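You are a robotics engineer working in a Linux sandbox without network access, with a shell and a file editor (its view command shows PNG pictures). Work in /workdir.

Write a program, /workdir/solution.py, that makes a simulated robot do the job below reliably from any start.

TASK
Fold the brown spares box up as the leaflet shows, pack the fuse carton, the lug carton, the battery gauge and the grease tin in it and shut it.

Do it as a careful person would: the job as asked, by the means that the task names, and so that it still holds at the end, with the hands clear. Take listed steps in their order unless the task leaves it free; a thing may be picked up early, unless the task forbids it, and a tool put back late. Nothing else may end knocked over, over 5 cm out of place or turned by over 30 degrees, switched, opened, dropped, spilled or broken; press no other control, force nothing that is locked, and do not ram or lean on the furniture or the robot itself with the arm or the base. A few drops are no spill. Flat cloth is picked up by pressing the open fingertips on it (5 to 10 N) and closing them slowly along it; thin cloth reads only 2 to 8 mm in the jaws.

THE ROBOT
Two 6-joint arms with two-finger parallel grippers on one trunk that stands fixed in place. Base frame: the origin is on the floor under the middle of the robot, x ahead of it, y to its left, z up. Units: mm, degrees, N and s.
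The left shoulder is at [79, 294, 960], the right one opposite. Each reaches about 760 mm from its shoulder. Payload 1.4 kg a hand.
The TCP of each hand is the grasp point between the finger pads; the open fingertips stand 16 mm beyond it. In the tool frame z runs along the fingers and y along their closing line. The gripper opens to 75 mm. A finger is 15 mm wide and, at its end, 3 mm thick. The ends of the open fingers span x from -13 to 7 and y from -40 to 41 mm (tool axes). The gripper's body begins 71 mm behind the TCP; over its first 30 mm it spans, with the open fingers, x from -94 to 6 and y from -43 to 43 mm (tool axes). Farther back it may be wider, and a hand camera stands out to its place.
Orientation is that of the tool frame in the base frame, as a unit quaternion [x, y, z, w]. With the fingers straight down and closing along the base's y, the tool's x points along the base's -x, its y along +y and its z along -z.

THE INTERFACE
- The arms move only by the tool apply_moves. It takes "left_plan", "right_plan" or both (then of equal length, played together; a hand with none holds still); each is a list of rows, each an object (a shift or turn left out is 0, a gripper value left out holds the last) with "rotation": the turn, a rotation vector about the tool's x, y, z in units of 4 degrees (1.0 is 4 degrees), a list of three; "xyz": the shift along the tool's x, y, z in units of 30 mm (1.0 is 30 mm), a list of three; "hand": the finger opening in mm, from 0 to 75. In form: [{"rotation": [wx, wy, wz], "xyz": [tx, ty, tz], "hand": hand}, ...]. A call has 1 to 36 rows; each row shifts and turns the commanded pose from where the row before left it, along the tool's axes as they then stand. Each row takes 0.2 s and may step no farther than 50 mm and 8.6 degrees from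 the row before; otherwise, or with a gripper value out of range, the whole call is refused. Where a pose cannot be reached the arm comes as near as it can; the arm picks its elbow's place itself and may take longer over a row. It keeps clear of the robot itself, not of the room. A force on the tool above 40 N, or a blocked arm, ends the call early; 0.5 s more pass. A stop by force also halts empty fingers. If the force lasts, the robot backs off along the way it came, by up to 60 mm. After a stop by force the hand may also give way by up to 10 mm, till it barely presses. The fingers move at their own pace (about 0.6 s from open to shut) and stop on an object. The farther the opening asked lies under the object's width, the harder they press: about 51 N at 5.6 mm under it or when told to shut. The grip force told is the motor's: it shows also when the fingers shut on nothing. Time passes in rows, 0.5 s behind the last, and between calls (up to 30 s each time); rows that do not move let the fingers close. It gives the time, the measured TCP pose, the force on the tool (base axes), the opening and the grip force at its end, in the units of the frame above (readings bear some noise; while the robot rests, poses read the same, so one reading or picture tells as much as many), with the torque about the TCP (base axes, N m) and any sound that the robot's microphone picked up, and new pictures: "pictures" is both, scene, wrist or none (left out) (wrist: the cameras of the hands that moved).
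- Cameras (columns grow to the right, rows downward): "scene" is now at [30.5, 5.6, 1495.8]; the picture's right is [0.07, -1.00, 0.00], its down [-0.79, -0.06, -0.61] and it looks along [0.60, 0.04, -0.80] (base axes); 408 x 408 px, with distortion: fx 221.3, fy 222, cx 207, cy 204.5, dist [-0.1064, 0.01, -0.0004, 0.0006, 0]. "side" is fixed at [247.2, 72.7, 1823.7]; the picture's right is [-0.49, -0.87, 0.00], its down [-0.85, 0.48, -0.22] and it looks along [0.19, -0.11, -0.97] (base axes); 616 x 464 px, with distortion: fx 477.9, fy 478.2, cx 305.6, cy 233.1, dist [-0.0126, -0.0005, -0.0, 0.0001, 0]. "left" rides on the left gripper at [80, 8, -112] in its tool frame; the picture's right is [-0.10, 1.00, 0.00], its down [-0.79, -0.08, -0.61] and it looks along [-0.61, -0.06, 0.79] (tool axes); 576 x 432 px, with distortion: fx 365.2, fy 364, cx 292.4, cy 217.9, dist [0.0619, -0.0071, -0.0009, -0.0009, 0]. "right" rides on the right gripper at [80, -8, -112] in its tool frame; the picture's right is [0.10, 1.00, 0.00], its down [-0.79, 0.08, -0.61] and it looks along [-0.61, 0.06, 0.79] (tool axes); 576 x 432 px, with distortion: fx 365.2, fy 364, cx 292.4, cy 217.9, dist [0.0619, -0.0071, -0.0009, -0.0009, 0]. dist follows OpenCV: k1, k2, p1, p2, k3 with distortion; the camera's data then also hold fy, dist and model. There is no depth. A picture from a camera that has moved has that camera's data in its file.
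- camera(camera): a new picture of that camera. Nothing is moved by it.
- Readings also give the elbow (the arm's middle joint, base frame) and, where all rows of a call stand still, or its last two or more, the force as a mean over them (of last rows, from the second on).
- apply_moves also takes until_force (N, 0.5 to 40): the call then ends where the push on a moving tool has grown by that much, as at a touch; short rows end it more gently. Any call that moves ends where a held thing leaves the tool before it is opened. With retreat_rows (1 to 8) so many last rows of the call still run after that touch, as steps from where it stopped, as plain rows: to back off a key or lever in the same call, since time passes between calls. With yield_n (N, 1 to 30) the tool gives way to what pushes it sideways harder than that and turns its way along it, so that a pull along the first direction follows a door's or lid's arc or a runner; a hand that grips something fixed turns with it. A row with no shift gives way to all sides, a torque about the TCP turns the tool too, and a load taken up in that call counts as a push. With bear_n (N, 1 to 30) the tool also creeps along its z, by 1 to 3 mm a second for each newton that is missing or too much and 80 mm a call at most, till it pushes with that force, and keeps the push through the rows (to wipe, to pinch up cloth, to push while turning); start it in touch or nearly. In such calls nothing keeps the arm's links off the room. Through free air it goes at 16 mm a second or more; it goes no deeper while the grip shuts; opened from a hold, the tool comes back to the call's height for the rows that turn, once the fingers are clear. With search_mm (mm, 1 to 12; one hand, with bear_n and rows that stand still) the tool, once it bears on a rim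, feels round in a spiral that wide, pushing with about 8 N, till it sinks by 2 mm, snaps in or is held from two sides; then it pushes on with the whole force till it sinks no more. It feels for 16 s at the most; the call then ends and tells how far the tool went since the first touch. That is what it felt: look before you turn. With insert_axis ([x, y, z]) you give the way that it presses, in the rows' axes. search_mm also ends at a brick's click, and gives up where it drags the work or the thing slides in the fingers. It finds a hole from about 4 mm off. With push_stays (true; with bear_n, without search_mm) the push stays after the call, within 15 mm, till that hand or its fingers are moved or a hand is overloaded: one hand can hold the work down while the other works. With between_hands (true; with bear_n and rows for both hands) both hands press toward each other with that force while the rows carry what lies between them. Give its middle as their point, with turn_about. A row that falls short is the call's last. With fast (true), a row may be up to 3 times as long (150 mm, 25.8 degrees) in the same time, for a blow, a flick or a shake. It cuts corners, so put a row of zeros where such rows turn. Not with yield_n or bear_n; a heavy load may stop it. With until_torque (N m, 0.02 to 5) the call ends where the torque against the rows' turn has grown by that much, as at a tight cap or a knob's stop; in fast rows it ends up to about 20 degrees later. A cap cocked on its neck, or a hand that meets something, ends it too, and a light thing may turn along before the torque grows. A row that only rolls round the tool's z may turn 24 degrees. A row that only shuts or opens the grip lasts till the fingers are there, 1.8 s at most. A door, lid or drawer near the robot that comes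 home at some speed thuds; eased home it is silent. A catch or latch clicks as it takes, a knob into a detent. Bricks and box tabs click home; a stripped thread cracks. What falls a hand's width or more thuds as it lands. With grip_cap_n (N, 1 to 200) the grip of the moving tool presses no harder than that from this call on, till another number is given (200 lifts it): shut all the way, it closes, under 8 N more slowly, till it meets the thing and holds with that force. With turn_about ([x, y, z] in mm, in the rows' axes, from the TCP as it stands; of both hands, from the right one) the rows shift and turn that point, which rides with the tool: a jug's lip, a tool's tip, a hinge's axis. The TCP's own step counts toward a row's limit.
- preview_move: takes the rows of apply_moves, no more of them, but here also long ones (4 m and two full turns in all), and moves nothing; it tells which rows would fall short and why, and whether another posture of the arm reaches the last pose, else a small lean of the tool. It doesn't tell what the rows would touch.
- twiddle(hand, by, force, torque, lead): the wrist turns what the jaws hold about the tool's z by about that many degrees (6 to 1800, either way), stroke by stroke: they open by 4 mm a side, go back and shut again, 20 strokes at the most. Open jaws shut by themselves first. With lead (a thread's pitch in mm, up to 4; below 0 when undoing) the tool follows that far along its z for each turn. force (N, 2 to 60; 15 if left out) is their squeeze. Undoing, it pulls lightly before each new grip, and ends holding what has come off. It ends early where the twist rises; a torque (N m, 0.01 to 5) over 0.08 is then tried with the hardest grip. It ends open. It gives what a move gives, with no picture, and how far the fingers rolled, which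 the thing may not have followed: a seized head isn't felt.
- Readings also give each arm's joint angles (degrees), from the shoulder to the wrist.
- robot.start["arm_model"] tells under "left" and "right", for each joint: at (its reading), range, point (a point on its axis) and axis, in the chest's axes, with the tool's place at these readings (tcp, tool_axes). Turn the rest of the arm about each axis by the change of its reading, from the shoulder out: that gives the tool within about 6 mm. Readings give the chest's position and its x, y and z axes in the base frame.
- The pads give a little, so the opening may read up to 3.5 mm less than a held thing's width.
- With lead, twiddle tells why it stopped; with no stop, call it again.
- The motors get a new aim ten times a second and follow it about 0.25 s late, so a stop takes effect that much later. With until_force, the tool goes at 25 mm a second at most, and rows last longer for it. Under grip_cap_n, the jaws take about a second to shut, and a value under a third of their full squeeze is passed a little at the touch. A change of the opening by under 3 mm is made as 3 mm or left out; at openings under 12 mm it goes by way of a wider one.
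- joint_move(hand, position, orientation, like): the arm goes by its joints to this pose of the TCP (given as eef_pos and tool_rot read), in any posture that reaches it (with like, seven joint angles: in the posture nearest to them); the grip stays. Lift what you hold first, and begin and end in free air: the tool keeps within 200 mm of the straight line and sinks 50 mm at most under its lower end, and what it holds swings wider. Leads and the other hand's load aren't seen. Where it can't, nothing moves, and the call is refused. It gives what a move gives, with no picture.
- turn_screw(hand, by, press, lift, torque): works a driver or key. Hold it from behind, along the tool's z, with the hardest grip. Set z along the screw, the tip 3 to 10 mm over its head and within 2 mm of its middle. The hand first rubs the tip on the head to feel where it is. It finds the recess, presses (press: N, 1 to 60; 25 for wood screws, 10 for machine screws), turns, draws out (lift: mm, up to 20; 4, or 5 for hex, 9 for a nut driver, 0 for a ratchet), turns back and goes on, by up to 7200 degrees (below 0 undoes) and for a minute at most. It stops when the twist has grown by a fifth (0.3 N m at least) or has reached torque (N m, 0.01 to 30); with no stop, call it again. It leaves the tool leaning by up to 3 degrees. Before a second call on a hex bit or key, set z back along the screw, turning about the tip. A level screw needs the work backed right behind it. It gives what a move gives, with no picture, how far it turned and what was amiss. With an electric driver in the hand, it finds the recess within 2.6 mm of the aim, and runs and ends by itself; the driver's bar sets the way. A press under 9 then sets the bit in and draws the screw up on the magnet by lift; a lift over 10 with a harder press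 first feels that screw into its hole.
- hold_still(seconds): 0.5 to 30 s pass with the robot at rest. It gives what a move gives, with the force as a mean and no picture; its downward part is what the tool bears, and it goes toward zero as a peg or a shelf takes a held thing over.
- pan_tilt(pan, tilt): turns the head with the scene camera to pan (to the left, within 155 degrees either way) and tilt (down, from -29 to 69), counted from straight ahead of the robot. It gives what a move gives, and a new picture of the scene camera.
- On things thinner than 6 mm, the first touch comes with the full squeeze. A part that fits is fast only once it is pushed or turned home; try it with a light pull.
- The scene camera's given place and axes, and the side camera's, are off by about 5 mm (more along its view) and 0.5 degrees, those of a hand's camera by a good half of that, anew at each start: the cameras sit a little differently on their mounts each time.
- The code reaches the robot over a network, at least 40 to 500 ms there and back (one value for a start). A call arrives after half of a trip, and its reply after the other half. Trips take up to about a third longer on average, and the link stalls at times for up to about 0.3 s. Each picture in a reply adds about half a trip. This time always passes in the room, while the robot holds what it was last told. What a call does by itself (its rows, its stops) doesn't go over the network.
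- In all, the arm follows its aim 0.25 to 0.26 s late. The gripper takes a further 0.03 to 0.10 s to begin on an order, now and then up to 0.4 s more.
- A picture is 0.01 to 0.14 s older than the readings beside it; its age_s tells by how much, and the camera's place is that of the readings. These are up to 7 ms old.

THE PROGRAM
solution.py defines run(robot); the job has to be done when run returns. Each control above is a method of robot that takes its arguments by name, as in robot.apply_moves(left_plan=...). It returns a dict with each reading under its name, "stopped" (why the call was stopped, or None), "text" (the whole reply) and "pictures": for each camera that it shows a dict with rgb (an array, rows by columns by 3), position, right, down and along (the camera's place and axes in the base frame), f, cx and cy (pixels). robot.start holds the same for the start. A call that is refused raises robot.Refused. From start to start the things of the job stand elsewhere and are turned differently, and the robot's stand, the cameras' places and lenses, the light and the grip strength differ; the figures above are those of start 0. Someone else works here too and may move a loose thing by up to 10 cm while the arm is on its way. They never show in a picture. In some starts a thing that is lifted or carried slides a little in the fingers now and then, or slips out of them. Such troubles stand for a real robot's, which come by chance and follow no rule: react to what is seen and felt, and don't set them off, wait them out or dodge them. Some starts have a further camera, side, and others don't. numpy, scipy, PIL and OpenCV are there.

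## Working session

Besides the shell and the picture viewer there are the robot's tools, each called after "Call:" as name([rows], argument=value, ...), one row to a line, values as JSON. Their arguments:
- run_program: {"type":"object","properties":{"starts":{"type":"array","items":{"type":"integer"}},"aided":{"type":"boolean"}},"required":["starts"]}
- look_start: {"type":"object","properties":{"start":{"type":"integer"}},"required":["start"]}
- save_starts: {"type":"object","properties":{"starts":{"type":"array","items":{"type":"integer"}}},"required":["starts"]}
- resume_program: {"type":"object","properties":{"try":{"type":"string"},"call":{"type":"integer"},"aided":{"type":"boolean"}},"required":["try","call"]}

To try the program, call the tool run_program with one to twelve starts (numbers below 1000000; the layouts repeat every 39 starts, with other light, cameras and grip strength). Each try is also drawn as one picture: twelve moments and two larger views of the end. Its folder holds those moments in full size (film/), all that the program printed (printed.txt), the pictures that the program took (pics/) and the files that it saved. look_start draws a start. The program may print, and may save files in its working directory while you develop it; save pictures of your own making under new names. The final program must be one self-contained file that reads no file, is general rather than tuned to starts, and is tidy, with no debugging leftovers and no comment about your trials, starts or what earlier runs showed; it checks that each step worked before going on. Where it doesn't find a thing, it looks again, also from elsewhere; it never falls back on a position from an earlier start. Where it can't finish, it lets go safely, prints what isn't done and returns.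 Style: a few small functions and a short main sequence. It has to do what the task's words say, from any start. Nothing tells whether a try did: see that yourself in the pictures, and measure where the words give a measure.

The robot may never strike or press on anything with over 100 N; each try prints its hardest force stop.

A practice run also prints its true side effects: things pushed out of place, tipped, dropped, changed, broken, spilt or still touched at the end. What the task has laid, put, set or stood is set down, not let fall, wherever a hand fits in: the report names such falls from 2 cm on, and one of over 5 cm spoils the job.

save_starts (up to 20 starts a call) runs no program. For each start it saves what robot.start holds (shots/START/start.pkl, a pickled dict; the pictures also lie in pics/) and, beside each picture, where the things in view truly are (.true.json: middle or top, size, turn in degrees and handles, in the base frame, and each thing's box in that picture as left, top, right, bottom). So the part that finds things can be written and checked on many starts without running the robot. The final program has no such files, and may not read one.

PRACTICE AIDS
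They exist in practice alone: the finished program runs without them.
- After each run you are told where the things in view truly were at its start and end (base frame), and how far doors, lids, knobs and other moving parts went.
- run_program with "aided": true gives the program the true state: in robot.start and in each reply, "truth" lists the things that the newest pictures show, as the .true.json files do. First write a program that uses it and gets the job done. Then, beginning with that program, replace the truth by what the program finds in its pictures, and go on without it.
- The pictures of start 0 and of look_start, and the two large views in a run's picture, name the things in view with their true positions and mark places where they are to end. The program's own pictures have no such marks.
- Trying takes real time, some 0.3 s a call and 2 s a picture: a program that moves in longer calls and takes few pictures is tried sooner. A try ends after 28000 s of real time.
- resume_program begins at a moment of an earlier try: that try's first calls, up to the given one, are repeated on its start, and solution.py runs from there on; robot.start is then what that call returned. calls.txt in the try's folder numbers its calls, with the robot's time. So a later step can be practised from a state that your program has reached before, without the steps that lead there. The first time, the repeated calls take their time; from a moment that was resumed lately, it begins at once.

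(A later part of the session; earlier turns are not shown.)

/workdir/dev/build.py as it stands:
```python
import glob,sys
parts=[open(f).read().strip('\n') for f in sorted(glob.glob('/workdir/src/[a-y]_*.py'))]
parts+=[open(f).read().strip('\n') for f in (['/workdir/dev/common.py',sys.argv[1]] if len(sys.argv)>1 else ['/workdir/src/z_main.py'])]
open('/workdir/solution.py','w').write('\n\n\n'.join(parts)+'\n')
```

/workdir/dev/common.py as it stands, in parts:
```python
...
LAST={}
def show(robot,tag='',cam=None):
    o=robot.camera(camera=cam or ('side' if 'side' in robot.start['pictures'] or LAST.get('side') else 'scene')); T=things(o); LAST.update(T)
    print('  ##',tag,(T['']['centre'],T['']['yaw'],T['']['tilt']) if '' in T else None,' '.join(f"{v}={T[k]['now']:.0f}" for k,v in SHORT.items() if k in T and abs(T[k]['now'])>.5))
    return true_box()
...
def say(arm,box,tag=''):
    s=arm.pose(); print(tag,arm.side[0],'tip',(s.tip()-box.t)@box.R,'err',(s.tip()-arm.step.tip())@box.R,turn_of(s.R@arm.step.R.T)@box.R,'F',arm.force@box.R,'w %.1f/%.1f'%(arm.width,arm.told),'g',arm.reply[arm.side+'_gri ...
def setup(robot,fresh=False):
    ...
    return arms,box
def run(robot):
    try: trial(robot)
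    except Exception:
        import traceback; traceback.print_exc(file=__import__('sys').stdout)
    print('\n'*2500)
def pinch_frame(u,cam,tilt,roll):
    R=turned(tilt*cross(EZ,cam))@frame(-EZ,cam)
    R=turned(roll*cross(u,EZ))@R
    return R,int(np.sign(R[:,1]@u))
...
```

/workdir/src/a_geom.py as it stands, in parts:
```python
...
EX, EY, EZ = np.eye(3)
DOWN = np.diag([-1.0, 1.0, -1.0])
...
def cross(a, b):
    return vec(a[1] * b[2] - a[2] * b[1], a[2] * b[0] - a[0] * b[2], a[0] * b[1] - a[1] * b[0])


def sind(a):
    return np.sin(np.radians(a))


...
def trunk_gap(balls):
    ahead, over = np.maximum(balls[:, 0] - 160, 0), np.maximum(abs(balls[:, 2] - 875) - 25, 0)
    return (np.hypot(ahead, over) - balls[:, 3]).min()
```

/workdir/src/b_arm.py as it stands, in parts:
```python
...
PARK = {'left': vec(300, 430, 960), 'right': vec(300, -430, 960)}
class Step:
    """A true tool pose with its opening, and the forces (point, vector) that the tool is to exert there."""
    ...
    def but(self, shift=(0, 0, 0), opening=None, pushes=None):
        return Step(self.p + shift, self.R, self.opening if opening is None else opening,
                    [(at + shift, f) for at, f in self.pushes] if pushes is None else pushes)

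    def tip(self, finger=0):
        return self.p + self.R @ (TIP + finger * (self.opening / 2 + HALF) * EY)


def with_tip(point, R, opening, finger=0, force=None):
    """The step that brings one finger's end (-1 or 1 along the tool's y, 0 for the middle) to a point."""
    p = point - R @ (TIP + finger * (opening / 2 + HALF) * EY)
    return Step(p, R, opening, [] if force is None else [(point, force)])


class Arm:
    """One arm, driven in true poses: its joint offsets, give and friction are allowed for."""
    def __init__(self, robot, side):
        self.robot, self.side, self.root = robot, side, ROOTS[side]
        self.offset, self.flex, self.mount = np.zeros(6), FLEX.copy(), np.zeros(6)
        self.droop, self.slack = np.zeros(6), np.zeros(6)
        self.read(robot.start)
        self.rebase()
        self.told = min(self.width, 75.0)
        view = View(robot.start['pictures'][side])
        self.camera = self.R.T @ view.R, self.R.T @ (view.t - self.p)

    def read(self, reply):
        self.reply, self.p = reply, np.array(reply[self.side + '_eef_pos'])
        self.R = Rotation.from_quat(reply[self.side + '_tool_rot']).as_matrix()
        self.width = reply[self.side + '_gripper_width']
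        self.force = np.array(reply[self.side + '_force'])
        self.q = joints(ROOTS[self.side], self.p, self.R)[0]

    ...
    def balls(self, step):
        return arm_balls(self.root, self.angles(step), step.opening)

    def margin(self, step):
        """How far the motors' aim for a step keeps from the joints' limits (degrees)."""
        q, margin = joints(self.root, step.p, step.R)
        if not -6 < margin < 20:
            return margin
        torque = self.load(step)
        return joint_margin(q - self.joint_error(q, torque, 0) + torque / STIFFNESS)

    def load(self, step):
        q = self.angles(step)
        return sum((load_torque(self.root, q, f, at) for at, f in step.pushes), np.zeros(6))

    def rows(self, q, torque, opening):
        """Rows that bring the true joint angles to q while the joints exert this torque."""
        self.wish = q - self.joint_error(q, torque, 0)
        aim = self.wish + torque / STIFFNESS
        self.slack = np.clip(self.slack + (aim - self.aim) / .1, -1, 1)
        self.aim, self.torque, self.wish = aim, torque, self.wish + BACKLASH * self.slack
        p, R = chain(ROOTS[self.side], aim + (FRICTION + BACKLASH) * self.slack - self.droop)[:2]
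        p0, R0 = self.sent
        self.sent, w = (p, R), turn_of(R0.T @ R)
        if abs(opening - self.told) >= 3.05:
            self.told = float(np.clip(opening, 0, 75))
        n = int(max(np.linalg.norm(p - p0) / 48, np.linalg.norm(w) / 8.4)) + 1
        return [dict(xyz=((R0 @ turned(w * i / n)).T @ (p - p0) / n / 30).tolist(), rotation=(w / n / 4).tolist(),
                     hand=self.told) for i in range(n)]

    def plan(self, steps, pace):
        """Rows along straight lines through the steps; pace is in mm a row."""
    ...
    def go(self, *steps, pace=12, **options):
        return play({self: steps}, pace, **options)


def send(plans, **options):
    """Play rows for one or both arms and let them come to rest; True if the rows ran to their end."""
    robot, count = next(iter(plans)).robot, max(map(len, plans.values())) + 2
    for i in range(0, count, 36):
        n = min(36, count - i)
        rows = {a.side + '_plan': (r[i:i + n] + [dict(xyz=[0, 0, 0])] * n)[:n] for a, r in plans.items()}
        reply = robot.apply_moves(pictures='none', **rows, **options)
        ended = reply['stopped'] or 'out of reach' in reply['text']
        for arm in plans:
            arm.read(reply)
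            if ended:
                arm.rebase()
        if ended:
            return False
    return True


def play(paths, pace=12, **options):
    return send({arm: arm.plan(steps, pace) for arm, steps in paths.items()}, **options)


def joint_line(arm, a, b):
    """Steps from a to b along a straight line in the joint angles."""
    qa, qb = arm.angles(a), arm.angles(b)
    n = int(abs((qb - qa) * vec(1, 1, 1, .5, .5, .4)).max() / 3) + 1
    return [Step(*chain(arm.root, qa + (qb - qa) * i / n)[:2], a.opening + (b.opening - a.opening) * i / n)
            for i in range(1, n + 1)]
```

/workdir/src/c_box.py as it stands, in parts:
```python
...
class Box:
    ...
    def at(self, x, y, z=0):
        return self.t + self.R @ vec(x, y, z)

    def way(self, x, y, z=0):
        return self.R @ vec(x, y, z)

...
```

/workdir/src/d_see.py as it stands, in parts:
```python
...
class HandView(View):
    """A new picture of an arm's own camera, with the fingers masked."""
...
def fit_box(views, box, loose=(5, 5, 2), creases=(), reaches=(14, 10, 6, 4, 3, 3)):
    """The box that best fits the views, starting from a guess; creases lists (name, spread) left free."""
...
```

View /workdir/start0/pics/000_scene.png

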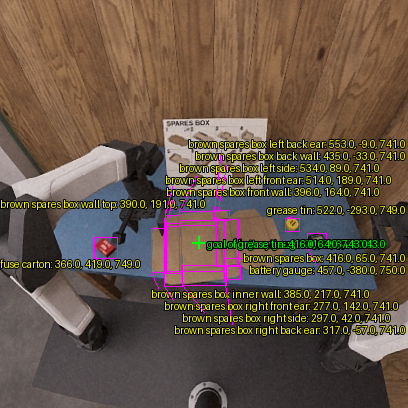

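```bash
cd /workdir; ls runs/020_start1 runs/020_start1/film; dev/p 200 | tail -80; cat dev/u.py dev/S.py dev/mont.py; ls shots/1 shots/1/pics
```

```text
runs/020_start1:
calls.txt
film
film.png
pics
printed.txt
solution.py

runs/020_start1/film:
00_0s.png
01_17s.png
02_28s.png
03_37s.png
04_50s.png
05_62s.png
06_78s.png
07_90s.png
08_103s.png
09_111s.png
10_126s.png
11_140s.png
  ## start ([319.0, 90.0, 741.0], 176.0, 0) 
==== ('side', -1) 7 (20.0, 0, 1, 0)
  ##  ([319.0, 90.0, 741.0], 176.0, 0) 
down l tip [-118.3   -9.3    2. ] err [-0.6  0.7  2.1] [-0.1  0.1  0.1] F [ 2.3 -0.3 13.9] w 67.7/67.5 g 0.0 
shut l tip [-122.2   -7.1    1.5] err [-8.1  2.9  1.3] [ 0.3  1.9 -0.4] F [-2.5  0.3 14.8] w 43.5/62.8 g 7.8 
roll 5 l tip [-121.9   -7.4    5.2] err [-7.8  2.6 -0.6] [ 0.6  1.4 -0.4] F [-2.2 -0.2  8.7] w 43.4/62.8 g 7.0 
  ## 5 ([320.0, 90.0, 741.0], 176.0, 0) ls=10
roll 10 l tip [-121.1   -7.5    7.7] err [-7.5  2.5 -0.8] [ 0.7  1.6 -0.3] F [-2.8  0.5  9.5] w 43.4/62.8 g 6.3 
  ## 10 ([320.0, 90.0, 741.0], 176.0, 0) ls=15
roll 15 l tip [-120.8   -7.7   10. ] err [-7.9  2.3 -1.1] [ 0.7  1.5 -0.4] F [-3.3  0.3  7. ] w 43.4/62.8 g 6.6 
  ## 15 ([320.0, 90.0, 741.0], 176.0, 0) ls=19
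roll 20 l tip [-120.    -7.6   11.9] err [-8.2  2.4 -1.7] [ 0.7  1.2 -0.3] F [-4.2  1.2  7.3] w 43.4/59.7 g 6.6 
  ## 20 ([320.0, 90.0, 741.0], 176.0, 0) ls=24
roll 25 l tip [-109.3   -8.9    8.2] err [ 1.1  1.1 -7.8] [ 0.7 -0.2  0.1] F [-3.7  0.6  4.9] w 20.7/59.7 g 0.1 
  ## 25 ([320.0, 90.0, 741.0], 176.0, 0) ls=6
  ## open ([308.0, 88.0, 742.0], 177.0, 0) ls=6
  ## off ([308.0, 88.0, 742.0], 177.0, 0) ls=6
==== ('side', -1) 11 (20.0, 0, 1, 0)
  ##  ([308.0, 88.0, 742.0], 177.0, 0) ls=6
down l tip [-116.   -10.9    2.5] err [ 1.6 -0.9  2.6] [-0.2 -0.3  0.2] F [ 2.7 -1.  12.5] w 67.7/67.5 g 0.1 
shut l tip [-121.9  -10.3    1.5] err [-7.8 -0.3  1.3] [-0.2  1.8  0. ] F [-1.9  0.1 18.2] w 46.6/62.8 g 14.2 
roll 5 l tip [-122.   -10.5    5.4] err [-7.9 -0.5 -0.3] [ 0.3  1.8 -0.1] F [-3.4 -0.2  8.3] w 45.6/62.8 g 7.8 
  ## 5 ([311.0, 88.0, 741.0], 177.0, 0) ls=16
roll 10 l tip [-121.9  -10.6    7.8] err [-8.2 -0.6 -0.7] [ 0.3  1.7 -0.1] F [-3.3  0.4 10.4] w 45.2/62.8 g 7.0 
  ## 10 ([311.0, 88.0, 741.0], 177.0, 0) ls=21
roll 15 l tip [-121.4  -10.5   10.6] err [-8.5 -0.5 -0.5] [0.1 1.7 0.1] F [-4.2  0.3  9.5] w 43.0/62.8 g 9.4 
  ## 15 ([310.0, 88.0, 741.0], 177.0, 0) ls=26
roll 20 l tip [-120.7  -10.9   13. ] err [-8.9 -0.9 -0.7] [ 0.3  1.8 -0. ] F [-5.3  0.1  8.3] w 43.0/59.7 g 9.3 
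  ## 20 ([310.0, 88.0, 741.0], 177.0, 0) ls=31
roll 25 l tip [-118.7  -10.9   15.2] err [-8.2 -0.9 -0.8] [0.2 1.6 0.1] F [-5.2 -0.3  7.8] w 42.8/59.7 g 8.5 
  ## 25 ([309.0, 88.0, 741.0], 177.0, 0) ls=36
roll 35 l tip [-111.4  -10.2   19.6] err [-4.4 -0.2 -0.6] [0.5 0.5 0.2] F [-4.6  0.3  9.6] w 40.6/59.7 g 11.4 
  ## 35 ([303.0, 88.0, 741.0], 177.0, 0) ls=45
roll 45 l tip [-107.2  -10.1   24.1] err [-4.4 -0.1  0.8] [0.4 1.  0.4] F [-3.  -0.4 13.2] w 40.3/56.5 g 9.9 
  ## 45 ([302.0, 87.0, 741.0], 177.0, 0) ls=55
  ## open ([301.0, 87.0, 741.0], 177.0, 0) ls=24
  ## off ([301.0, 87.0, 741.0], 177.0, 0) ls=24
==== ('side', -1) 15 (20.0, 0, 1, 0)
  ##  ([301.0, 87.0, 741.0], 177.0, 0) ls=24
down l tip [-116.3   -9.5    2.8] err [1.3 0.5 2.8] [ 0.1 -0.2  0.2] F [ 1.   0.5 14.6] w 67.7/67.5 g 0.0 
shut l tip [-120.5   -8.8    1.8] err [-6.4  1.2  1.5] [0.  1.7 0.1] F [-0.5 -3.1 18.8] w 41.8/62.8 g 10.3 
roll 5 l tip [-120.4   -8.8    5.3] err [-6.3  1.2 -0.5] [0.2 1.5 0.1] F [-2.3 -0.5 13.1] w 41.0/62.8 g 11.8 
  ## 5 ([304.0, 87.0, 741.0], 177.0, 0) ls=35
roll 10 l tip [-119.8   -9.1    7.5] err [-6.2  0.9 -1. ] [0.2 1.3 0.2] F [-3.5 -0.2 11.6] w 40.6/62.8 g 12.0 
  ## 10 ([304.0, 87.0, 741.0], 177.0, 0) ls=40
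roll 15 l tip [-119.6   -9.     9.6] err [-6.7  1.  -1.5] [0.4 1.3 0.1] F [-3.9  0.4 11.5] w 40.5/62.8 g 10.4 
  ## 15 ([304.0, 87.0, 741.0], 177.0, 0) ls=46
roll 20 l tip [-118.8   -9.    11.8] err [-7.   1.  -1.9] [0.5 1.4 0. ] F [-6.2  0.8  9.5] w 40.3/59.7 g 9.1 
  ## 20 ([304.0, 87.0, 741.0], 177.0, 0) ls=51
roll 25 l tip [-116.8   -9.1   14.9] err [-6.4  0.9 -1.1] [0.8 1.3 0.3] F [-3.8 -0.1  9. ] w 37.7/59.7 g 10.3 
  ## 25 ([303.0, 87.0, 741.0], 177.0, 0) ls=57
roll 35 l tip [-110.    -9.    20.6] err [-3.   1.   0.4] [0.8 0.8 0.2] F [-3.5 -0.3 11.4] w 32.8/59.7 g 9.1 
  ## 35 ([299.0, 87.0, 741.0], 177.0, 0) ls=71
  ## open ([290.0, 86.0, 741.0], 178.0, 0) ls=34
  ## off ([290.0, 86.0, 741.0], 178.0, 0) ls=34
==== ('side', -1) 11 (20.0, 0, 1, 0)
  ##  ([290.0, 86.0, 741.0], 178.0, 0) ls=34
down l tip [-115.9  -10.5    2.5] err [ 1.7 -0.5  2.6] [ 0.1 -0.1  0.2] F [ 1.5  1.3 12.5] w 67.5/67.5 g 0.0 
shut l tip [-116.7   -9.7    1.8] err [-2.6  0.3  1.6] [-0.   0.9 -0.2] F [-0.7 -1.  17.5] w 36.0/62.8 g 3.0 
roll 45 l tip [-93.8  -8.9   7.9] err [  9.    1.1 -15.5] [ 0.7 -3.1 -0.9] F [-2.7  0.7 10.9] w 2.9/56.0 g 13.8 
  ## 45 ([287.0, 86.0, 741.0], 178.0, 0) ls=128
  ## open ([285.0, 85.0, 741.0], 178.0, 0) ls=68
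  ## off ([285.0, 85.0, 741.0], 178.0, 0) ls=68
==== ('side', -1) 11 (20.0, 0, 1, 0)
  ##  ([285.0, 85.0, 741.0], 178.0, 0) ls=68
down l tip [-116.6  -10.1    2.5] err [ 1.  -0.1  2.6] [-0.2  0.   0.1] F [ 2.2  0.3 13.1] w 66.6/67.5 g 0.1 
shut l tip [-118.4   -8.8    2. ] err [-4.3  1.2  1.7] [ 0.   1.2 -0.1] F [-4.6  1.2 18.4] w 38.2/62.8 g 0.0 
roll 15 l tip [-103.1   -9.1    4. ] err [ 9.8  0.9 -7.1] [ 0.1 -1.9  0. ] F [-0.9  1.4 10. ] w 2.9/62.8 g 14.1 
  ## 15 ([291.0, 84.0, 741.0], 179.0, 0) ls=100
  ## open ([284.0, 83.0, 741.0], 179.0, 0) ls=68
  ## off ([284.0, 83.0, 741.0], 179.0, 0) ls=68
import numpy as np, cv2, json, pickle
def Kd(p): return np.array([[p['f'],0,p['cx']],[0,p.get('fy',p['f']),p['cy']],[0,0,1.]]), np.array(p.get('dist',[0]*5),float)
def axes(p): return np.array([p['right'],p['down'],p['along']],float)
def rays(p,uv):
    K,d=Kd(p); n=cv2.undistortPointsIter(np.array(uv,float).reshape(-1,1,2),K,d,None,None,(3,30,1e-9)).reshape(-1,2)
    return np.c_[n,np.ones(len(n))]@axes(p)
def onz(p,uv,z):
    r=rays(p,uv); c=np.array(p['position'],float); return c+r*((z-c[2])/r[:,2])[:,None]
def proj(p,X):
    K,d=Kd(p); Y=(np.array(X,float).reshape(-1,3)-np.array(p['position']))@axes(p).T
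    return cv2.projectPoints(Y,np.zeros(3),np.zeros(3),K,d)[0].reshape(-1,2)
def tri(obs):
    A=np.zeros((3,3));b=np.zeros(3)
    for p,uv in obs:
        r=rays(p,[uv])[0]; r/=np.linalg.norm(r); M=np.eye(3)-np.outer(r,r); A+=M; b+=M@np.array(p['position'])
    return np.linalg.solve(A,b)
def load(path):
    p=json.load(open(path[:-4]+'.json')); p['rgb']=cv2.imread(path)[...,::-1].copy(); return p
def start(s): return pickle.load(open(f'/workdir/shots/{s}/start.pkl','rb'))
def truth(s):
    th={}
    for c in ['side','scene','left','right']:
        for t in json.load(open(f'/workdir/shots/{s}/pics/000_{c}.true.json'))['things']: th.setdefault(t['name'],t)
    return th
import glob as _g,sys,pickle
for _f in sorted(_g.glob('/workdir/src/[a-y]_*.py')): exec(compile(open(_f).read(),_f,'exec'))
np.set_printoptions(suppress=True,linewidth=200,precision=1)
import sys,glob,cv2,numpy as np,os
# mont.py run cam first last step cols [y0 y1 x0 x1] [scale]
a=sys.argv[1:]
run=sorted(glob.glob('/workdir/runs/*'))[-1] if a[0]=='-' else glob.glob(f'/workdir/runs/{a[0]}*')[0]
fs=sorted(glob.glob(f'{run}/pics/*_{a[1]}.png'))
fs=[fs[int(i)] for i in a[2].split(',')] if ',' in a[2] else fs[slice(*[int(x) if x else None for x in a[2].split(':')])]
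cols=int(a[3]); ims=[]
for f in fs:
    im=cv2.imread(f)
    if len(a)>7: im=im[int(a[4]):int(a[5]),int(a[6]):int(a[7])]
    sc=float(a[-1]) if len(a) in (5,9) else 1
    im=cv2.resize(im,None,fx=sc,fy=sc,interpolation=cv2.INTER_CUBIC if sc>1 else cv2.INTER_AREA); cv2.putText(im,os.path.basename(f)[:-4],(2,12),0,.45,(0,255,255),1); ims.append(im)
h=max(i.shape[0] for i in ims);w=max(i.shape[1] for i in ims)
ims=[cv2.copyMakeBorder(i,0,h-i.shape[0],0,w-i.shape[1],0) for i in ims]
while len(ims)%cols: ims.append(ims[0]*0)
cv2.imwrite('/tmp/m.png',np.vstack([np.hstack(ims[i:i+cols]) for i in range(0,len(ims),cols)]))
shots/1:
pics
start.pkl

shots/1/pics:
000_left.json
000_left.png
000_left.true.json
000_right.json
000_right.png
000_right.true.json
000_scene.json
000_scene.png
000_scene.true.json
000_side.json
000_side.png
000_side.true.json
```

```bash
cd /workdir; python3 -c "
import json
d=json.load(open('shots/1/pics/000_side.true.json'))
print({k:v for k,v in d.items() if k!='things'})
for t in d['things']: print(json.dumps(t)[:330])
"; ls pics
```

```text
{'time_s': 0.0}
{"name": "brown spares box", "centre": [319.0, 90.0, 741.0], "size": [193.0, 153.0, 3.0], "yaw": 176.0, "tilt": 0, "foot_top_z": [740.0, 743.0], "box": [267, 163, 376, 273]}
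{"name": "fuse carton", "centre": [310.0, 347.0, 749.0], "size": [70.0, 45.0, 18.0], "yaw": -131.0, "tilt": 0, "foot_top_z": [740.0, 758.0], "box": [406, 137, 431, 160]}
{"name": "brown spares box inside", "top": [319.0, 88.0, 743.0], "size": [166.0, 116.0], "yaw": 176.0}
{"name": "lug carton", "centre": [359.0, 444.0, 750.0], "size": [65.0, 48.0, 20.0], "yaw": -39.0, "tilt": 0, "foot_top_z": [740.0, 760.0], "box": [450, 126, 474, 158]}
{"name": "battery gauge", "centre": [385.0, -407.0, 750.0], "size": [58.0, 42.0, 20.0], "yaw": -174.0, "tilt": 0, "foot_top_z": [740.0, 760.0], "box": [114, 364, 150, 402]}
{"name": "grease tin", "centre": [508.0, -290.0, 749.0], "size": [50.0, 50.0, 19.0], "yaw": -113.0, "tilt": 0, "foot_top_z": [740.0, 759.0], "box": [204, 387, 231, 415]}
{"name": "brown spares box lid", "centre": [305.0, -106.0, 741.0], "moves": "turns", "axis": [-1.0, 0.07, 0.0], "pivot": [310.0, -34.0, 741.0], "now": 0.0, "shut_open": [90.0, 0.0], "box": [215, 269, 292, 319]}
{"name": "brown spares box lid flap", "centre": [298.0, -196.0, 741.0], "handles": [[297.0, -209.0, 741.0]], "moves": "turns", "axis": [-1.0, 0.07, 0.0], "pivot": [299.0, -177.0, 741.0], "now": 0.0, "shut_open": [90.0, 0.0], "box": [176, 254, 230, 322]}
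{"name": "brown spares box left lid wing", "centre": [414.0, -117.0, 741.0], "handles": [[427.0, -129.0, 741.0]], "moves": "turns", "axis": [-0.07, -1.0, 0.0], "pivot": [396.0, -112.0, 741.0], "now": 0.0, "shut_open": [90.0, 0.0], "box": [235, 285, 291, 331]}
{"name": "brown spares box back wall", "centre": [311.0, -10.0, 741.0], "moves": "turns", "axis": [-1.0, 0.07, 0.0], "pivot": [313.0, 14.0, 741.0], "now": -0.0, "shut_open": [90.0, 0.0], "box": [247, 197, 314, 285]}
{"name": "brown spares box right lid wing", "centre": [194.0, -101.0, 741.0], "handles": [[180.0, -111.0, 741.0]], "moves": "turns", "axis": [0.07, 1.0, 0.0], "pivot": [213.0, -99.0, 741.0], "now": 0.0, "shut_open": [90.0, 0.0]}
{"name": "brown spares box front wall", "centre": [326.0, 191.0, 741.0], "moves": "turns", "axis": [1.0, -0.07, 0.0], "pivot": [324.0, 167.0, 741.0], "now": -0.0, "shut_open": [90.0, 0.0], "box": [328, 159, 396, 236]}
{"name": "brown spares box wall top", "centre": [328.0, 218.0, 741.0], "moves": "turns", "axis": [1.0, -0.07, 0.0], "pivot": [328.0, 214.0, 741.0], "now": -0.0, "shut_open": [90.0, 0.0], "box": [364, 177, 397, 223]}
{"name": "brown spares box right front ear", "centre": [206.0, 201.0, 741.0], "handles": [[212.0, 223.0, 741.0]], "moves": "turns", "axis": [1.0, -0.07, 0.0], "pivot": [203.0, 172.0, 741.0], "now": -0.0, "shut_open": [90.0, 0.0], "box": [316, 138, 348, 163]}
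{"name": "brown spares box inner wall", "centre": [330.0, 245.0, 741.0], "handles": [[331.0, 260.0, 741.0]], "moves": "turns", "axis": [1.0, -0.07, 0.0], "pivot": [328.0, 221.0, 741.0], "now": 0.0, "shut_open": [90.0, 0.0], "box": [366, 168, 414, 222]}
{"name": "brown spares box left back ear", "centre": [432.0, -18.0, 741.0], "handles": [[421.0, -38.0, 741.0]], "moves": "turns", "axis": [-1.0, 0.07, 0.0], "pivot": [434.0, 8.0, 741.0], "now": 0.0, "shut_open": [90.0, 0.0], "box": [293, 273, 327, 301]}
```

View /workdir/runs/020_start1/film.png

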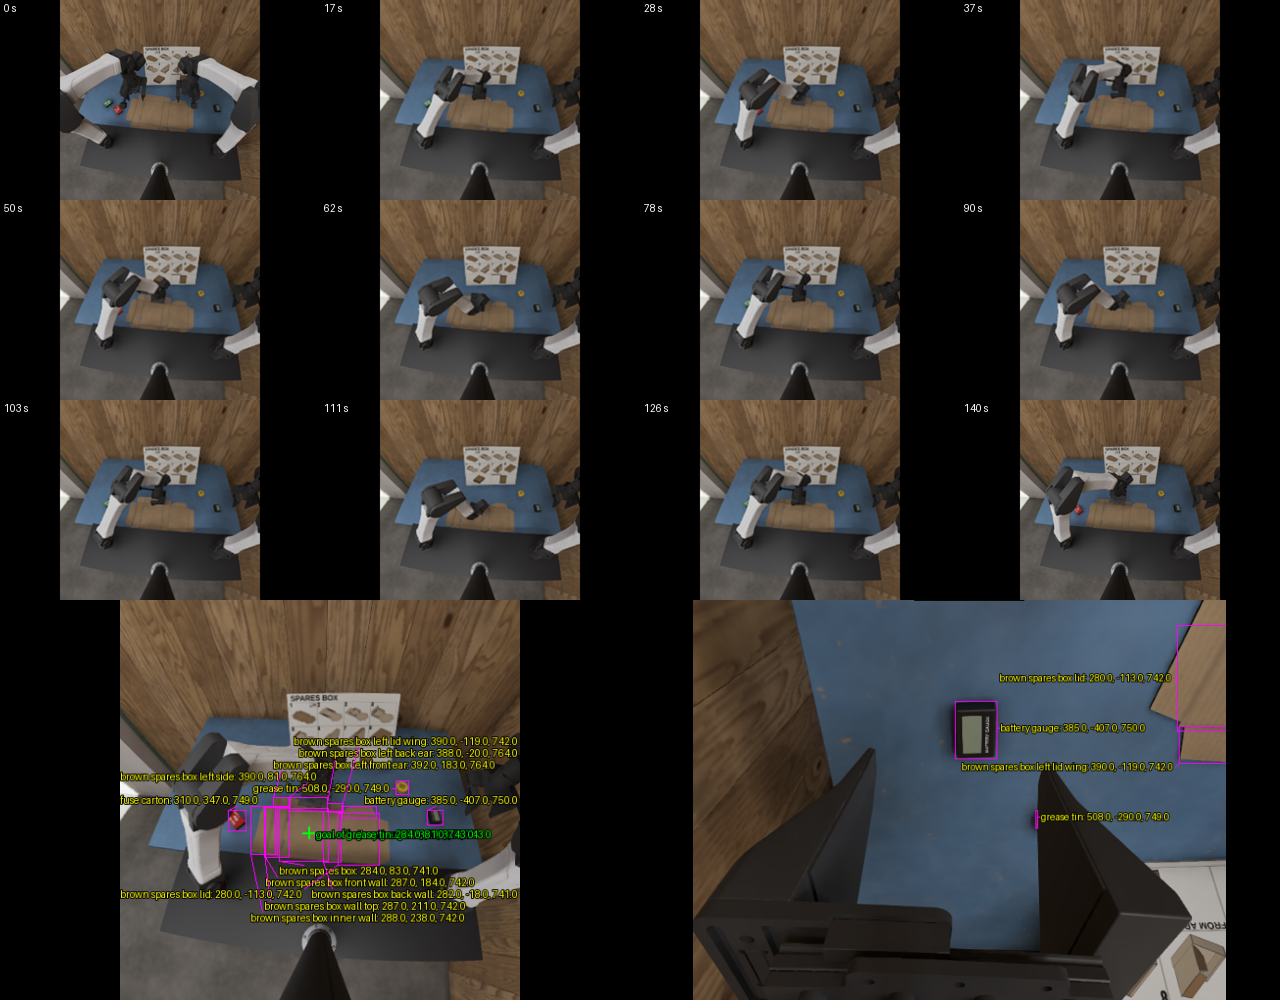

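```bash
cd /workdir; ls runs/020_start1/pics/*left.png | wc -l; python3 dev/mont.py 020 left 10,11,14,18,31,32 3 60 432 60 540 0.9; head -20 runs/020_start1/calls.txt | cut -c1-150
```

```text
36
1 4.8 s apply_moves
2 5.0 s camera
3 10.0 s apply_moves
4 10.1 s camera
5 10.3 s camera
6 12.6 s apply_moves
7 14.8 s apply_moves
8 17.0 s apply_moves
9 17.1 s camera
10 19.4 s apply_moves
11 19.5 s camera
12 21.2 s apply_moves
13 21.3 s camera
14 23.0 s apply_moves
15 23.1 s camera
16 24.8 s apply_moves
17 24.9 s camera
18 26.8 s apply_moves
19 26.9 s camera
20 28.4 s apply_moves
```

View /tmp/m.png

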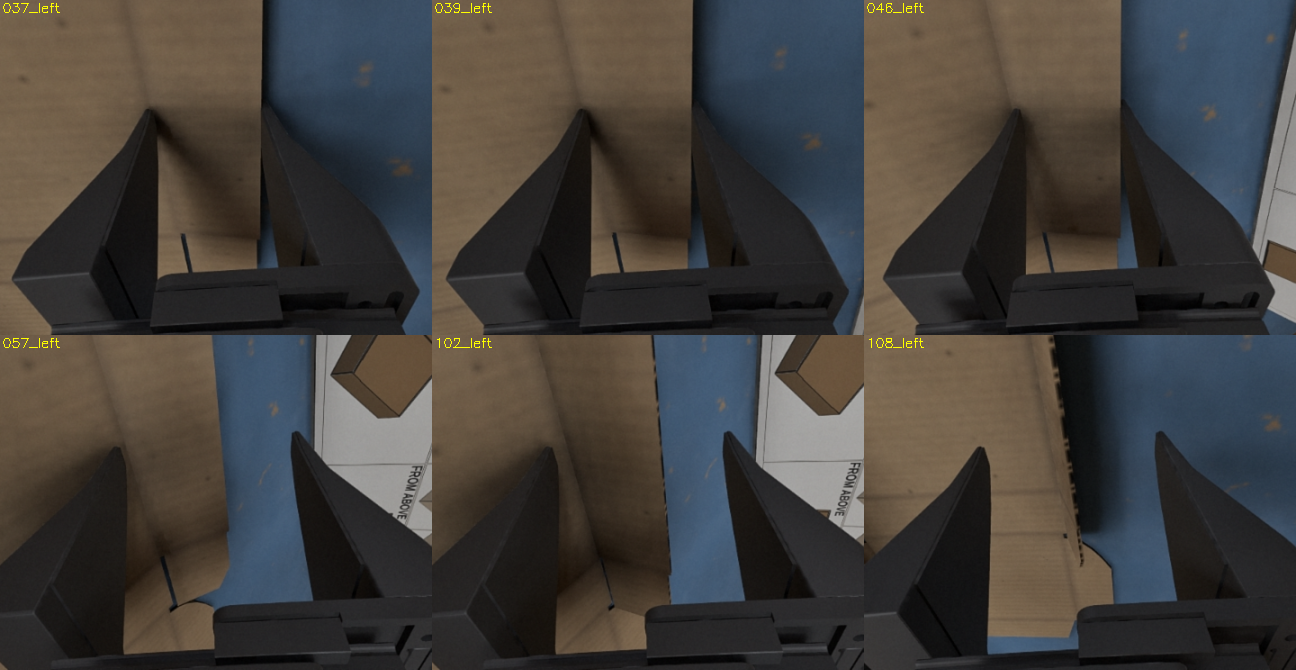

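```bash
cd /workdir; python3 - <<'E'
import re
s=open('src/b_arm.py').read()
s=s.replace("""        self.told = min(self.width, 75.0)
""","""        self.told, self.grip = min(self.width, 75.0), 0
""")
s=s.replace("""        if abs(opening - self.told) >= 3.05:
            self.told = float(np.clip(opening, 0, 75))
""","""        if self.grip:
            self.told = 0.0
        elif abs(opening - self.told) >= 3.05:
            self.told = float(np.clip(opening, 0, 75))
""")
s=s.replace("""        reply = robot.apply_moves(pictures='none', **rows, **options)""","""        reply = robot.apply_moves(pictures='none', grip_cap_n=max(a.grip for a in plans) or 200, **rows, **options)""")
s=s.replace("""        return play({self: steps}, pace, **options)
""","""        return play({self: steps}, pace, **options)

    def wait(self, rows=3):
        return send({self: self.plan([self.step], 12) * 1 + [dict(xyz=[0, 0, 0])] * rows})
""")
open('src/b_arm.py','w').write(s)
s=open('dev/common.py').read()
s=s.replace("""def run(robot):
    try: trial(robot)""","""class Counted:
    def __init__(s,r): s.r=r; s.n=0; s.start=r.start; s.Refused=r.Refused
    def __getattr__(s,k):
        f=getattr(s.r,k)
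        def g(**kw): s.n+=1; return f(**kw)
        return g
def save(name,arms,**more):
    r=arms[0].robot; d=[{k:v for k,v in a.__dict__.items() if k not in('robot','reply')} for a in arms]
    d=[{k:((v.p,v.R,v.opening,v.pushes) if k=='step' else v) for k,v in x.items()} for x in d]
    os.makedirs('/workdir/dev/ck',exist_ok=True); pickle.dump((d,dict(LAST),r.n,more),open('/workdir/dev/ck/%s.pkl'%name,'wb')); print('CHECKPOINT',name,os.path.basename(os.getcwd()),r.n)
def restore(robot,name):
    d,last,robot.n,more=pickle.load(open('/workdir/dev/ck/%s.pkl'%name,'rb')); LAST.update(last); LAST['side']=1; arms=[]
    for x in d:
        a=Arm.__new__(Arm); a.__dict__.update(x); a.robot=robot; a.step=Step(*x['step']); arms.append(a)
    return arms,show(robot,'resume')
def run(robot):
    try: trial(Counted(robot))""")
s+='''
def hinge_pose(H,u,c,tilt):
    def S(roll,w,d=1.5,lift=0,fi=0,fo=0,fx=0):
        R,g=pinch_frame(u,c*cross(EZ,u),tilt,roll); s=with_tip(H-d*u+(lift+3*abs(sind(tilt)))*EZ,R,w,-g)
        s.pushes=[(s.tip(-g),-fi*EZ),(s.tip(g),-fo*EZ-fx*u)]; return s
    return S
def pick_pinch(arms,H,u,rolls,tilts=range(-30,46,5),w=50):
    def sc(a,c,t):
        S=hinge_pose(H,u,c,t); st=[S(r,w if r<50 else 3) for r in rolls]
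        return min(20,*(a.margin(s) for s in st),*(trunk_gap(a.balls(s))-15 for s in st))-abs(t)*.3
    best=max((sc(a,c,t),i,c,t) for i,a in enumerate(arms) for c in (1,-1) for t in tilts)
    print('pinch',best); return arms[best[1]],best[2],best[3]
'''
open('dev/common.py','w').write(s)
E
cat > dev/t4.py <<'E'
def fold_side(robot,arms,box,s,top=65):
    W=48; u=box.way(s,0); a,c,t=pick_pinch(arms,box.at(96.5*s,0,3),u,(-5,25,45,top))
    S=hinge_pose(box.at(96.5*s,0,3),u,c,t)
    a.go(*joint_line(a,a.step,S(-5,75,d=14,lift=70)),pace=30); box=fit_box([HandView(a)],show(robot))
    S=hinge_pose(box.at(96.5*s,0,3),box.way(s,0),c,t)
    a.go(S(-5,W+12,d=8,lift=8)); a.go(S(-5,W+12,d=8),S(-5,W+12,d=8,fi=7,fo=2),pace=5)
    for k,grip in enumerate((12,20,20,20)):
        a.grip=grip; a.go(S(-5,W-3,fi=13,fo=2),pace=3); a.wait(); say(a,box,'shut'); show(robot,'',a.side)
        for roll in (15,30,45):
            if a.width<10: break
            a.go(S(roll,a.width,fi=13),pace=8); say(a,box,'roll %d'%roll); show(robot,'',a.side)
        if a.width<10: break
        a.go(S(15,a.width,fi=10),pace=12); a.grip=0; a.go(S(10,56,d=4,fi=6),S(-5,58,d=6,fi=7,fo=2),pace=8); say(a,box,'back'); show(robot,'',a.side)
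    a.grip=50
    for roll in (30,45,55,top):
        a.go(S(roll,2,fi=10),pace=8); say(a,box,'twist %d'%roll); show(robot,'',a.side)
    a.go(S(0,2,fi=3),pace=12); a.grip=0; a.go(S(0,2).but(opening=40,pushes=[])); a.go(a.step.but(80*EZ)); box=show(robot,'off')
    a.go(*joint_line(a,a.step,Step(PARK[a.side],DOWN,75)),pace=30)
    return show(robot,'end')
def trial(robot):
    arms,box=setup(robot)
    box=fold_side(robot,arms,box,-1)
    save('one',arms)
    box=fold_side(robot,arms,box,1)
    save('two',arms)
E
cd dev; python3 build.py t4.py
```

```text
(no output)
```

Call:
run_program(starts=[1], aided=true)

```text
start 1: the program ran to its end; ended at 91 s after 52 calls; force stops 0; side effects: none; picture: runs/021_start1/film.png
truly, at the start (base frame, mm): brown spares box middle [319.0, 90.0, 741.0], turned 176.0 degrees; fuse carton middle [310.0, 347.0, 749.0], turned -131.0 degrees; brown spares box inside top [319.0, 88.0, 743.0], turned 176.0 degrees; lug carton middle [359.0, 444.0, 750.0], turned -39.0 degrees; battery gauge middle [385.0, -407.0, 750.0], turned -174.0 degrees; grease tin middle [508.0, -290.0, 749.0], turned -113.0 degrees; brown spares box lid middle [305.0, -106.0, 741.0], turned to 0.0 degrees (shut 90.0, open 0.0); brown spares box lid flap middle [298.0, -196.0, 741.0], turned to 0.0 degrees (shut 90.0, open 0.0); brown spares box left lid wing middle [414.0, -117.0, 741.0], turned to 0.0 degrees (shut 90.0, open 0.0); brown spares box back wall middle [311.0, -10.0, 741.0], turned to -0.0 degrees (shut 90.0, open 0.0); brown spares box right lid wing middle [194.0, -101.0, 741.0], turned to 0.0 degrees (shut 90.0, open 0.0); brown spares box front wall middle [326.0, 191.0, 741.0], turned to -0.0 degrees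 (shut 90.0, open 0.0); brown spares box wall top middle [328.0, 218.0, 741.0], turned to -0.0 degrees (shut 90.0, open 0.0); brown spares box right front ear middle [206.0, 201.0, 741.0], turned to -0.0 degrees (shut 90.0, open 0.0); brown spares box inner wall middle [330.0, 245.0, 741.0], turned to 0.0 degrees (shut 90.0, open 0.0); brown spares box left back ear middle [432.0, -18.0, 741.0], turned to 0.0 degrees (shut 90.0, open 0.0)
truly, at the end (base frame, mm): brown spares box middle [350.0, 72.0, 741.0], turned 175.0 degrees; fuse carton middle [310.0, 347.0, 749.0], turned -131.0 degrees; brown spares box inside top [350.0, 71.0, 743.0], turned 175.0 degrees; lug carton middle [359.0, 444.0, 750.0], turned -39.0 degrees; battery gauge middle [385.0, -407.0, 750.0], turned -174.0 degrees; grease tin middle [508.0, -290.0, 749.0], turned -113.0 degrees; brown spares box inner wall middle [362.0, 227.0, 742.0], turned to 0.4 degrees (shut 90.0, open 0.0); brown spares box lid flap middle [326.0, -214.0, 741.0], turned to 0.0 degrees (shut 90.0, open 0.0); brown spares box wall top middle [360.0, 200.0, 742.0], turned to -0.4 degrees (shut 90.0, open 0.0); brown spares box right front ear middle [238.0, 184.0, 742.0], turned to 0.4 degrees (shut 90.0, open 0.0); brown spares box front wall middle [358.0, 173.0, 742.0], turned to 0.0 degrees (shut 90.0, open 0.0); brown spares box lid middle [334.0, -123.0, 741.0], turned to 0.0 degrees (shut 90.0, open 0.0); brown spares box left front ear middle [478.0, 164.0, 744.0], turned to 0.1 degrees (shut 90.0, open 0.0); brown spares box right lid wing middle [223.0, -117.0, 742.0], turned to 0.0 degrees (shut 90.0, open 0.0); brown spares box left lid wing middle [443.0, -135.0, 742.0], turned to 0.1 degrees (shut 90.0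, open 0.0); brown spares box right side middle [229.0, 82.0, 741.0], turned to -0.0 degrees (shut 90.0, open 0.0)
truly, parts that move: brown spares box lid turns from 90 (shut) to 0 (open) degrees: 0 at the start, -0.1 to 0.1 on the way, 0 at the end; brown spares box lid flap turns from 90 (shut) to 0 (open) degrees: 0 at the start, 0 to 0 on the way, 0 at the end; brown spares box left lid wing turns from 90 (shut) to 0 (open) degrees: 0 at the start, 0 to 0.1 on the way, 0.1 at the end; brown spares box back wall turns from 90 (shut) to 0 (open) degrees: -0 at the start, -0 to 0.1 on the way, -0 at the end; brown spares box right lid wing turns from 90 (shut) to 0 (open) degrees: 0 at the start, 0 to 0 on the way, 0 at the end; brown spares box front wall turns from 90 (shut) to 0 (open) degrees: -0 at the start, -0.1 to 0.2 on the way, 0 at the end; brown spares box wall top turns from 90 (shut) to 0 (open) degrees: -0 at the start, -0.4 to -0 on the way, -0.4 at the end; brown spares box right front ear turns from 90 (shut) to 0 (open) degrees: -0 at the start, -0 to 0.4 on the way, 0.4 at the end
```

```bash
cd /workdir; dev/p 150
```

```text
  ## start ([319.0, 90.0, 741.0], 176.0, 0) 
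pinch (np.float64(1.316376090400702), 0, 1, -10)
  ##  ([319.0, 90.0, 741.0], 176.0, 0) 
shut l tip [-125.4    2.     2.7] err [-6.5  2.   1.2] [ 0.   1.6 -0.1] F [-1.7  1.1 17.6] w 41.7/0.0 g 7.5 
  ##  ([322.0, 90.0, 741.0], 176.0, 0) 
roll 15 l tip [-122.8    1.8   11.3] err [-6.2  1.8  2. ] [ 0.9  1.1 -0.5] F [-3.2 -0.2 14.1] w 41.0/0.0 g 11.8 
  ##  ([322.0, 90.0, 741.0], 176.0, 0) ls=18
roll 30 l tip [-109.3    4.4    5.7] err [ 4.7  4.4 -8.8] [ 2.4 -1.1  0.2] F [-1.8  0.7  8.4] w 0.0/0.0 g 40.7 
  ##  ([327.0, 89.0, 741.0], 175.0, 0) ls=5
twist 30 l tip [-107.6    3.8    5.2] err [-10.4   3.8   0.4] [1.9 1.9 0.4] F [-4.9  1.1  6.1] w 0.0/0.0 g 40.8 
  ##  ([327.0, 89.0, 741.0], 175.0, 0) ls=5
twist 45 l tip [-103.5    4.7    6.2] err [-6.7  4.7  0.9] [1.7 1.4 0. ] F [-2.9 -0.5  8.9] w 0.0/0.0 g 41.1 
  ##  ([323.0, 88.0, 741.0], 175.0, 0) ls=5
twist 55 l tip [-99.6   4.6   6. ] err [-3.2  4.6  0.4] [ 1.4  0.7 -0.4] F [-1.7  0.5 10.3] w 0.0/0.0 g 40.5 
  ##  ([323.0, 88.0, 741.0], 175.0, 0) ls=5
twist 65 l tip [-98.6   4.8   6.2] err [-2.6  4.8  0.4] [ 4.3  0.4 -0. ] F [ 3.2 -5.  17.1] w 0.0/0.0 g 40.3 
  ##  ([323.0, 88.0, 741.0], 176.0, 0) ls=6
  ## off ([335.0, 89.0, 741.0], 175.0, 0) ls=6
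  ## end ([335.0, 89.0, 741.0], 175.0, 0) 
CHECKPOINT one 021_start1 28
pinch (np.float64(-7.2929386010443125), 0, 1, -30)
  ##  ([335.0, 89.0, 741.0], 175.0, 0) ls=6
shut l tip [117.3  -6.7  74.7] err [-0.7  0.5  0.3] [-0.   0.2  0.1] F [-1.8 -0.4 -1. ] w 34.0/0.0 g 0.1 
  ##  ([335.0, 89.0, 741.0], 175.0, 0) ls=6
roll 15 l tip [119.1 -12.1   7.3] err [  6.3 -12.1  -2. ] [-3.5 -3.2  1.4] F [-0.5 -6.9 22. ] w 0.0/0.0 g 31.0 
  ##  ([334.0, 81.0, 742.0], 176.0, 0) ls=6
twist 30 l tip [119.  -10.    5.8] err [ 21.9 -10.    0. ] [-2.8 -4.6 -1.3] F [ 2.1 -2.4 11.7] w 0.0/0.0 g 31.0 
  ##  ([333.0, 79.0, 742.0], 176.0, 0) ls=6
twist 45 l tip [116.1  -9.5   5.1] err [19.4 -9.5 -1.2] [-4.1 -4.5 -1.9] F [ 4.4  1.1 10.5] w 0.0/0.0 g 30.3 
  ##  ([333.0, 79.0, 742.0], 176.0, 0) ls=6
twist 55 l tip [109.4  -8.3  10.6] err [13.  -8.3  4. ] [-5.1 -3.6 -2.1] F [ 5.3  0.6 10.6] w 0.0/0.0 g 30.3 the left forearm leant on something, up t
  ##  ([338.0, 78.0, 742.0], 176.0, 0) ls=6
twist 65 l tip [100.4  -5.1  36.9] err [ 4.4 -5.1 30.1] [-3.7 -2.9 -3.6] F [ 5.6  0.3 12.5] w 0.0/0.0 g 30.5 the left forearm leant on something, up t
  ##  ([343.0, 77.0, 742.0], 176.0, 0) ls=6
  ## off ([350.0, 72.0, 741.0], 175.0, 0) ls=6
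  ## end ([350.0, 72.0, 741.0], 175.0, 0) 
CHECKPOINT two 021_start1 52
```

```bash
cd /workdir; python3 - <<'E'
import glob,cv2,numpy as np
ims=[]
for f in ['runs/020_start1/pics/009_left.png','runs/020_start1/pics/011_left.png','runs/020_start1/pics/017_left.png']+sorted(glob.glob('runs/020_start1/pics/*_left.png'))[9:17:3]+sorted(glob.glob('runs/021_start1/pics/*_left.png'))[1:4]:
    im=cv2.imread(f)[120:230,180:360]; im=cv2.resize(im,None,fx=2.4,fy=2.4,interpolation=cv2.INTER_CUBIC); im=cv2.convertScaleAbs(im,alpha=1.6); cv2.putText(im,f[5:8]+f[-13:-4],(2,12),0,.45,(0,255,255),1); ims.append(im)
cv2.imwrite('/tmp/m.png',np.vstack([np.hstack(ims[i:i+3]) for i in range(0,9,3)]))
E
```

```text
[ WARN:0@0.007] global loadsave.cpp:275 findDecoder imread_('runs/020_start1/pics/009_left.png'): can't open/read file: check file path/integrity
Traceback (most recent call last):
  File "<stdin>", line 4, in <module>
TypeError: 'NoneType' object is not subscriptable
```

View /tmp/m.png

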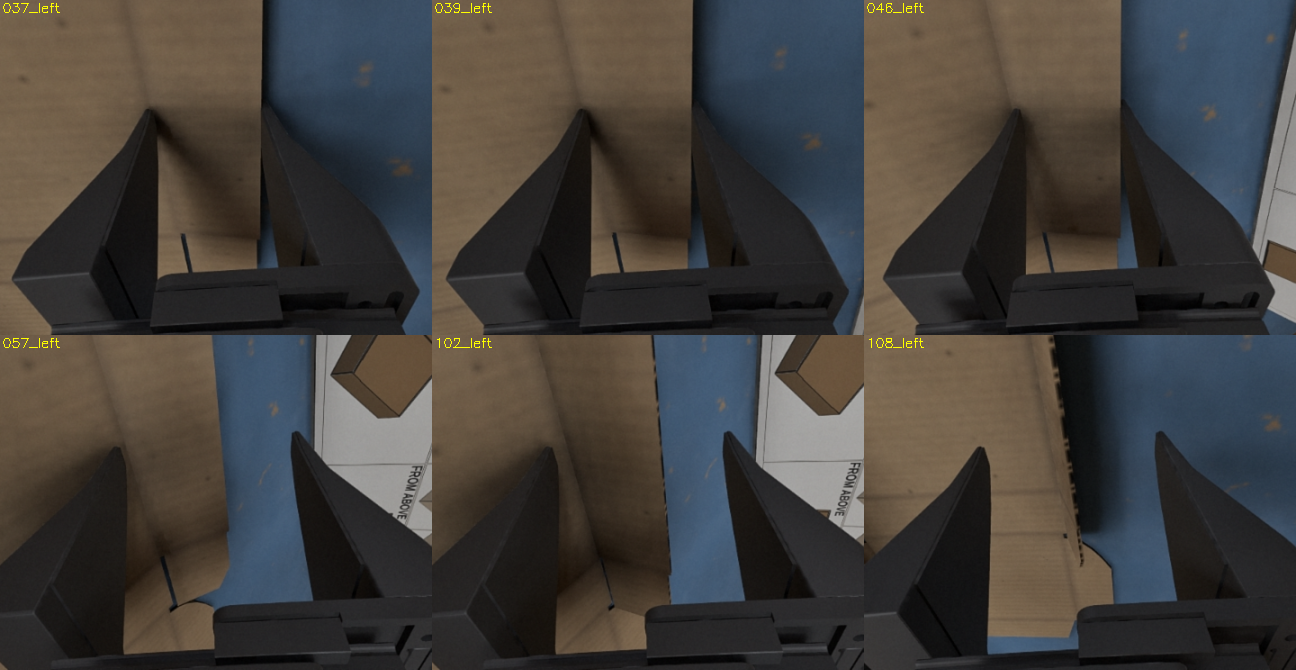

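```bash
cd /workdir; python3 - <<'E'
import glob,cv2,numpy as np
ims=[]
A=sorted(glob.glob('runs/020_start1/pics/*_left.png'));B=sorted(glob.glob('runs/021_start1/pics/*_left.png'))
for f in [A[i] for i in (2,3,6,9,13,16)]+B[2:5]:
    im=cv2.imread(f)[140:250,190:370]; im=cv2.resize(im,None,fx=2.4,fy=2.4,interpolation=cv2.INTER_CUBIC); im=cv2.convertScaleAbs(im,alpha=1.6); cv2.putText(im,f[5:8]+f[-13:-4],(2,12),0,.45,(0,255,255),1); ims.append(im)
cv2.imwrite('/tmp/m.png',np.vstack([np.hstack(ims[i:i+3]) for i in range(0,9,3)]))
E
```

```text
(no output)
```

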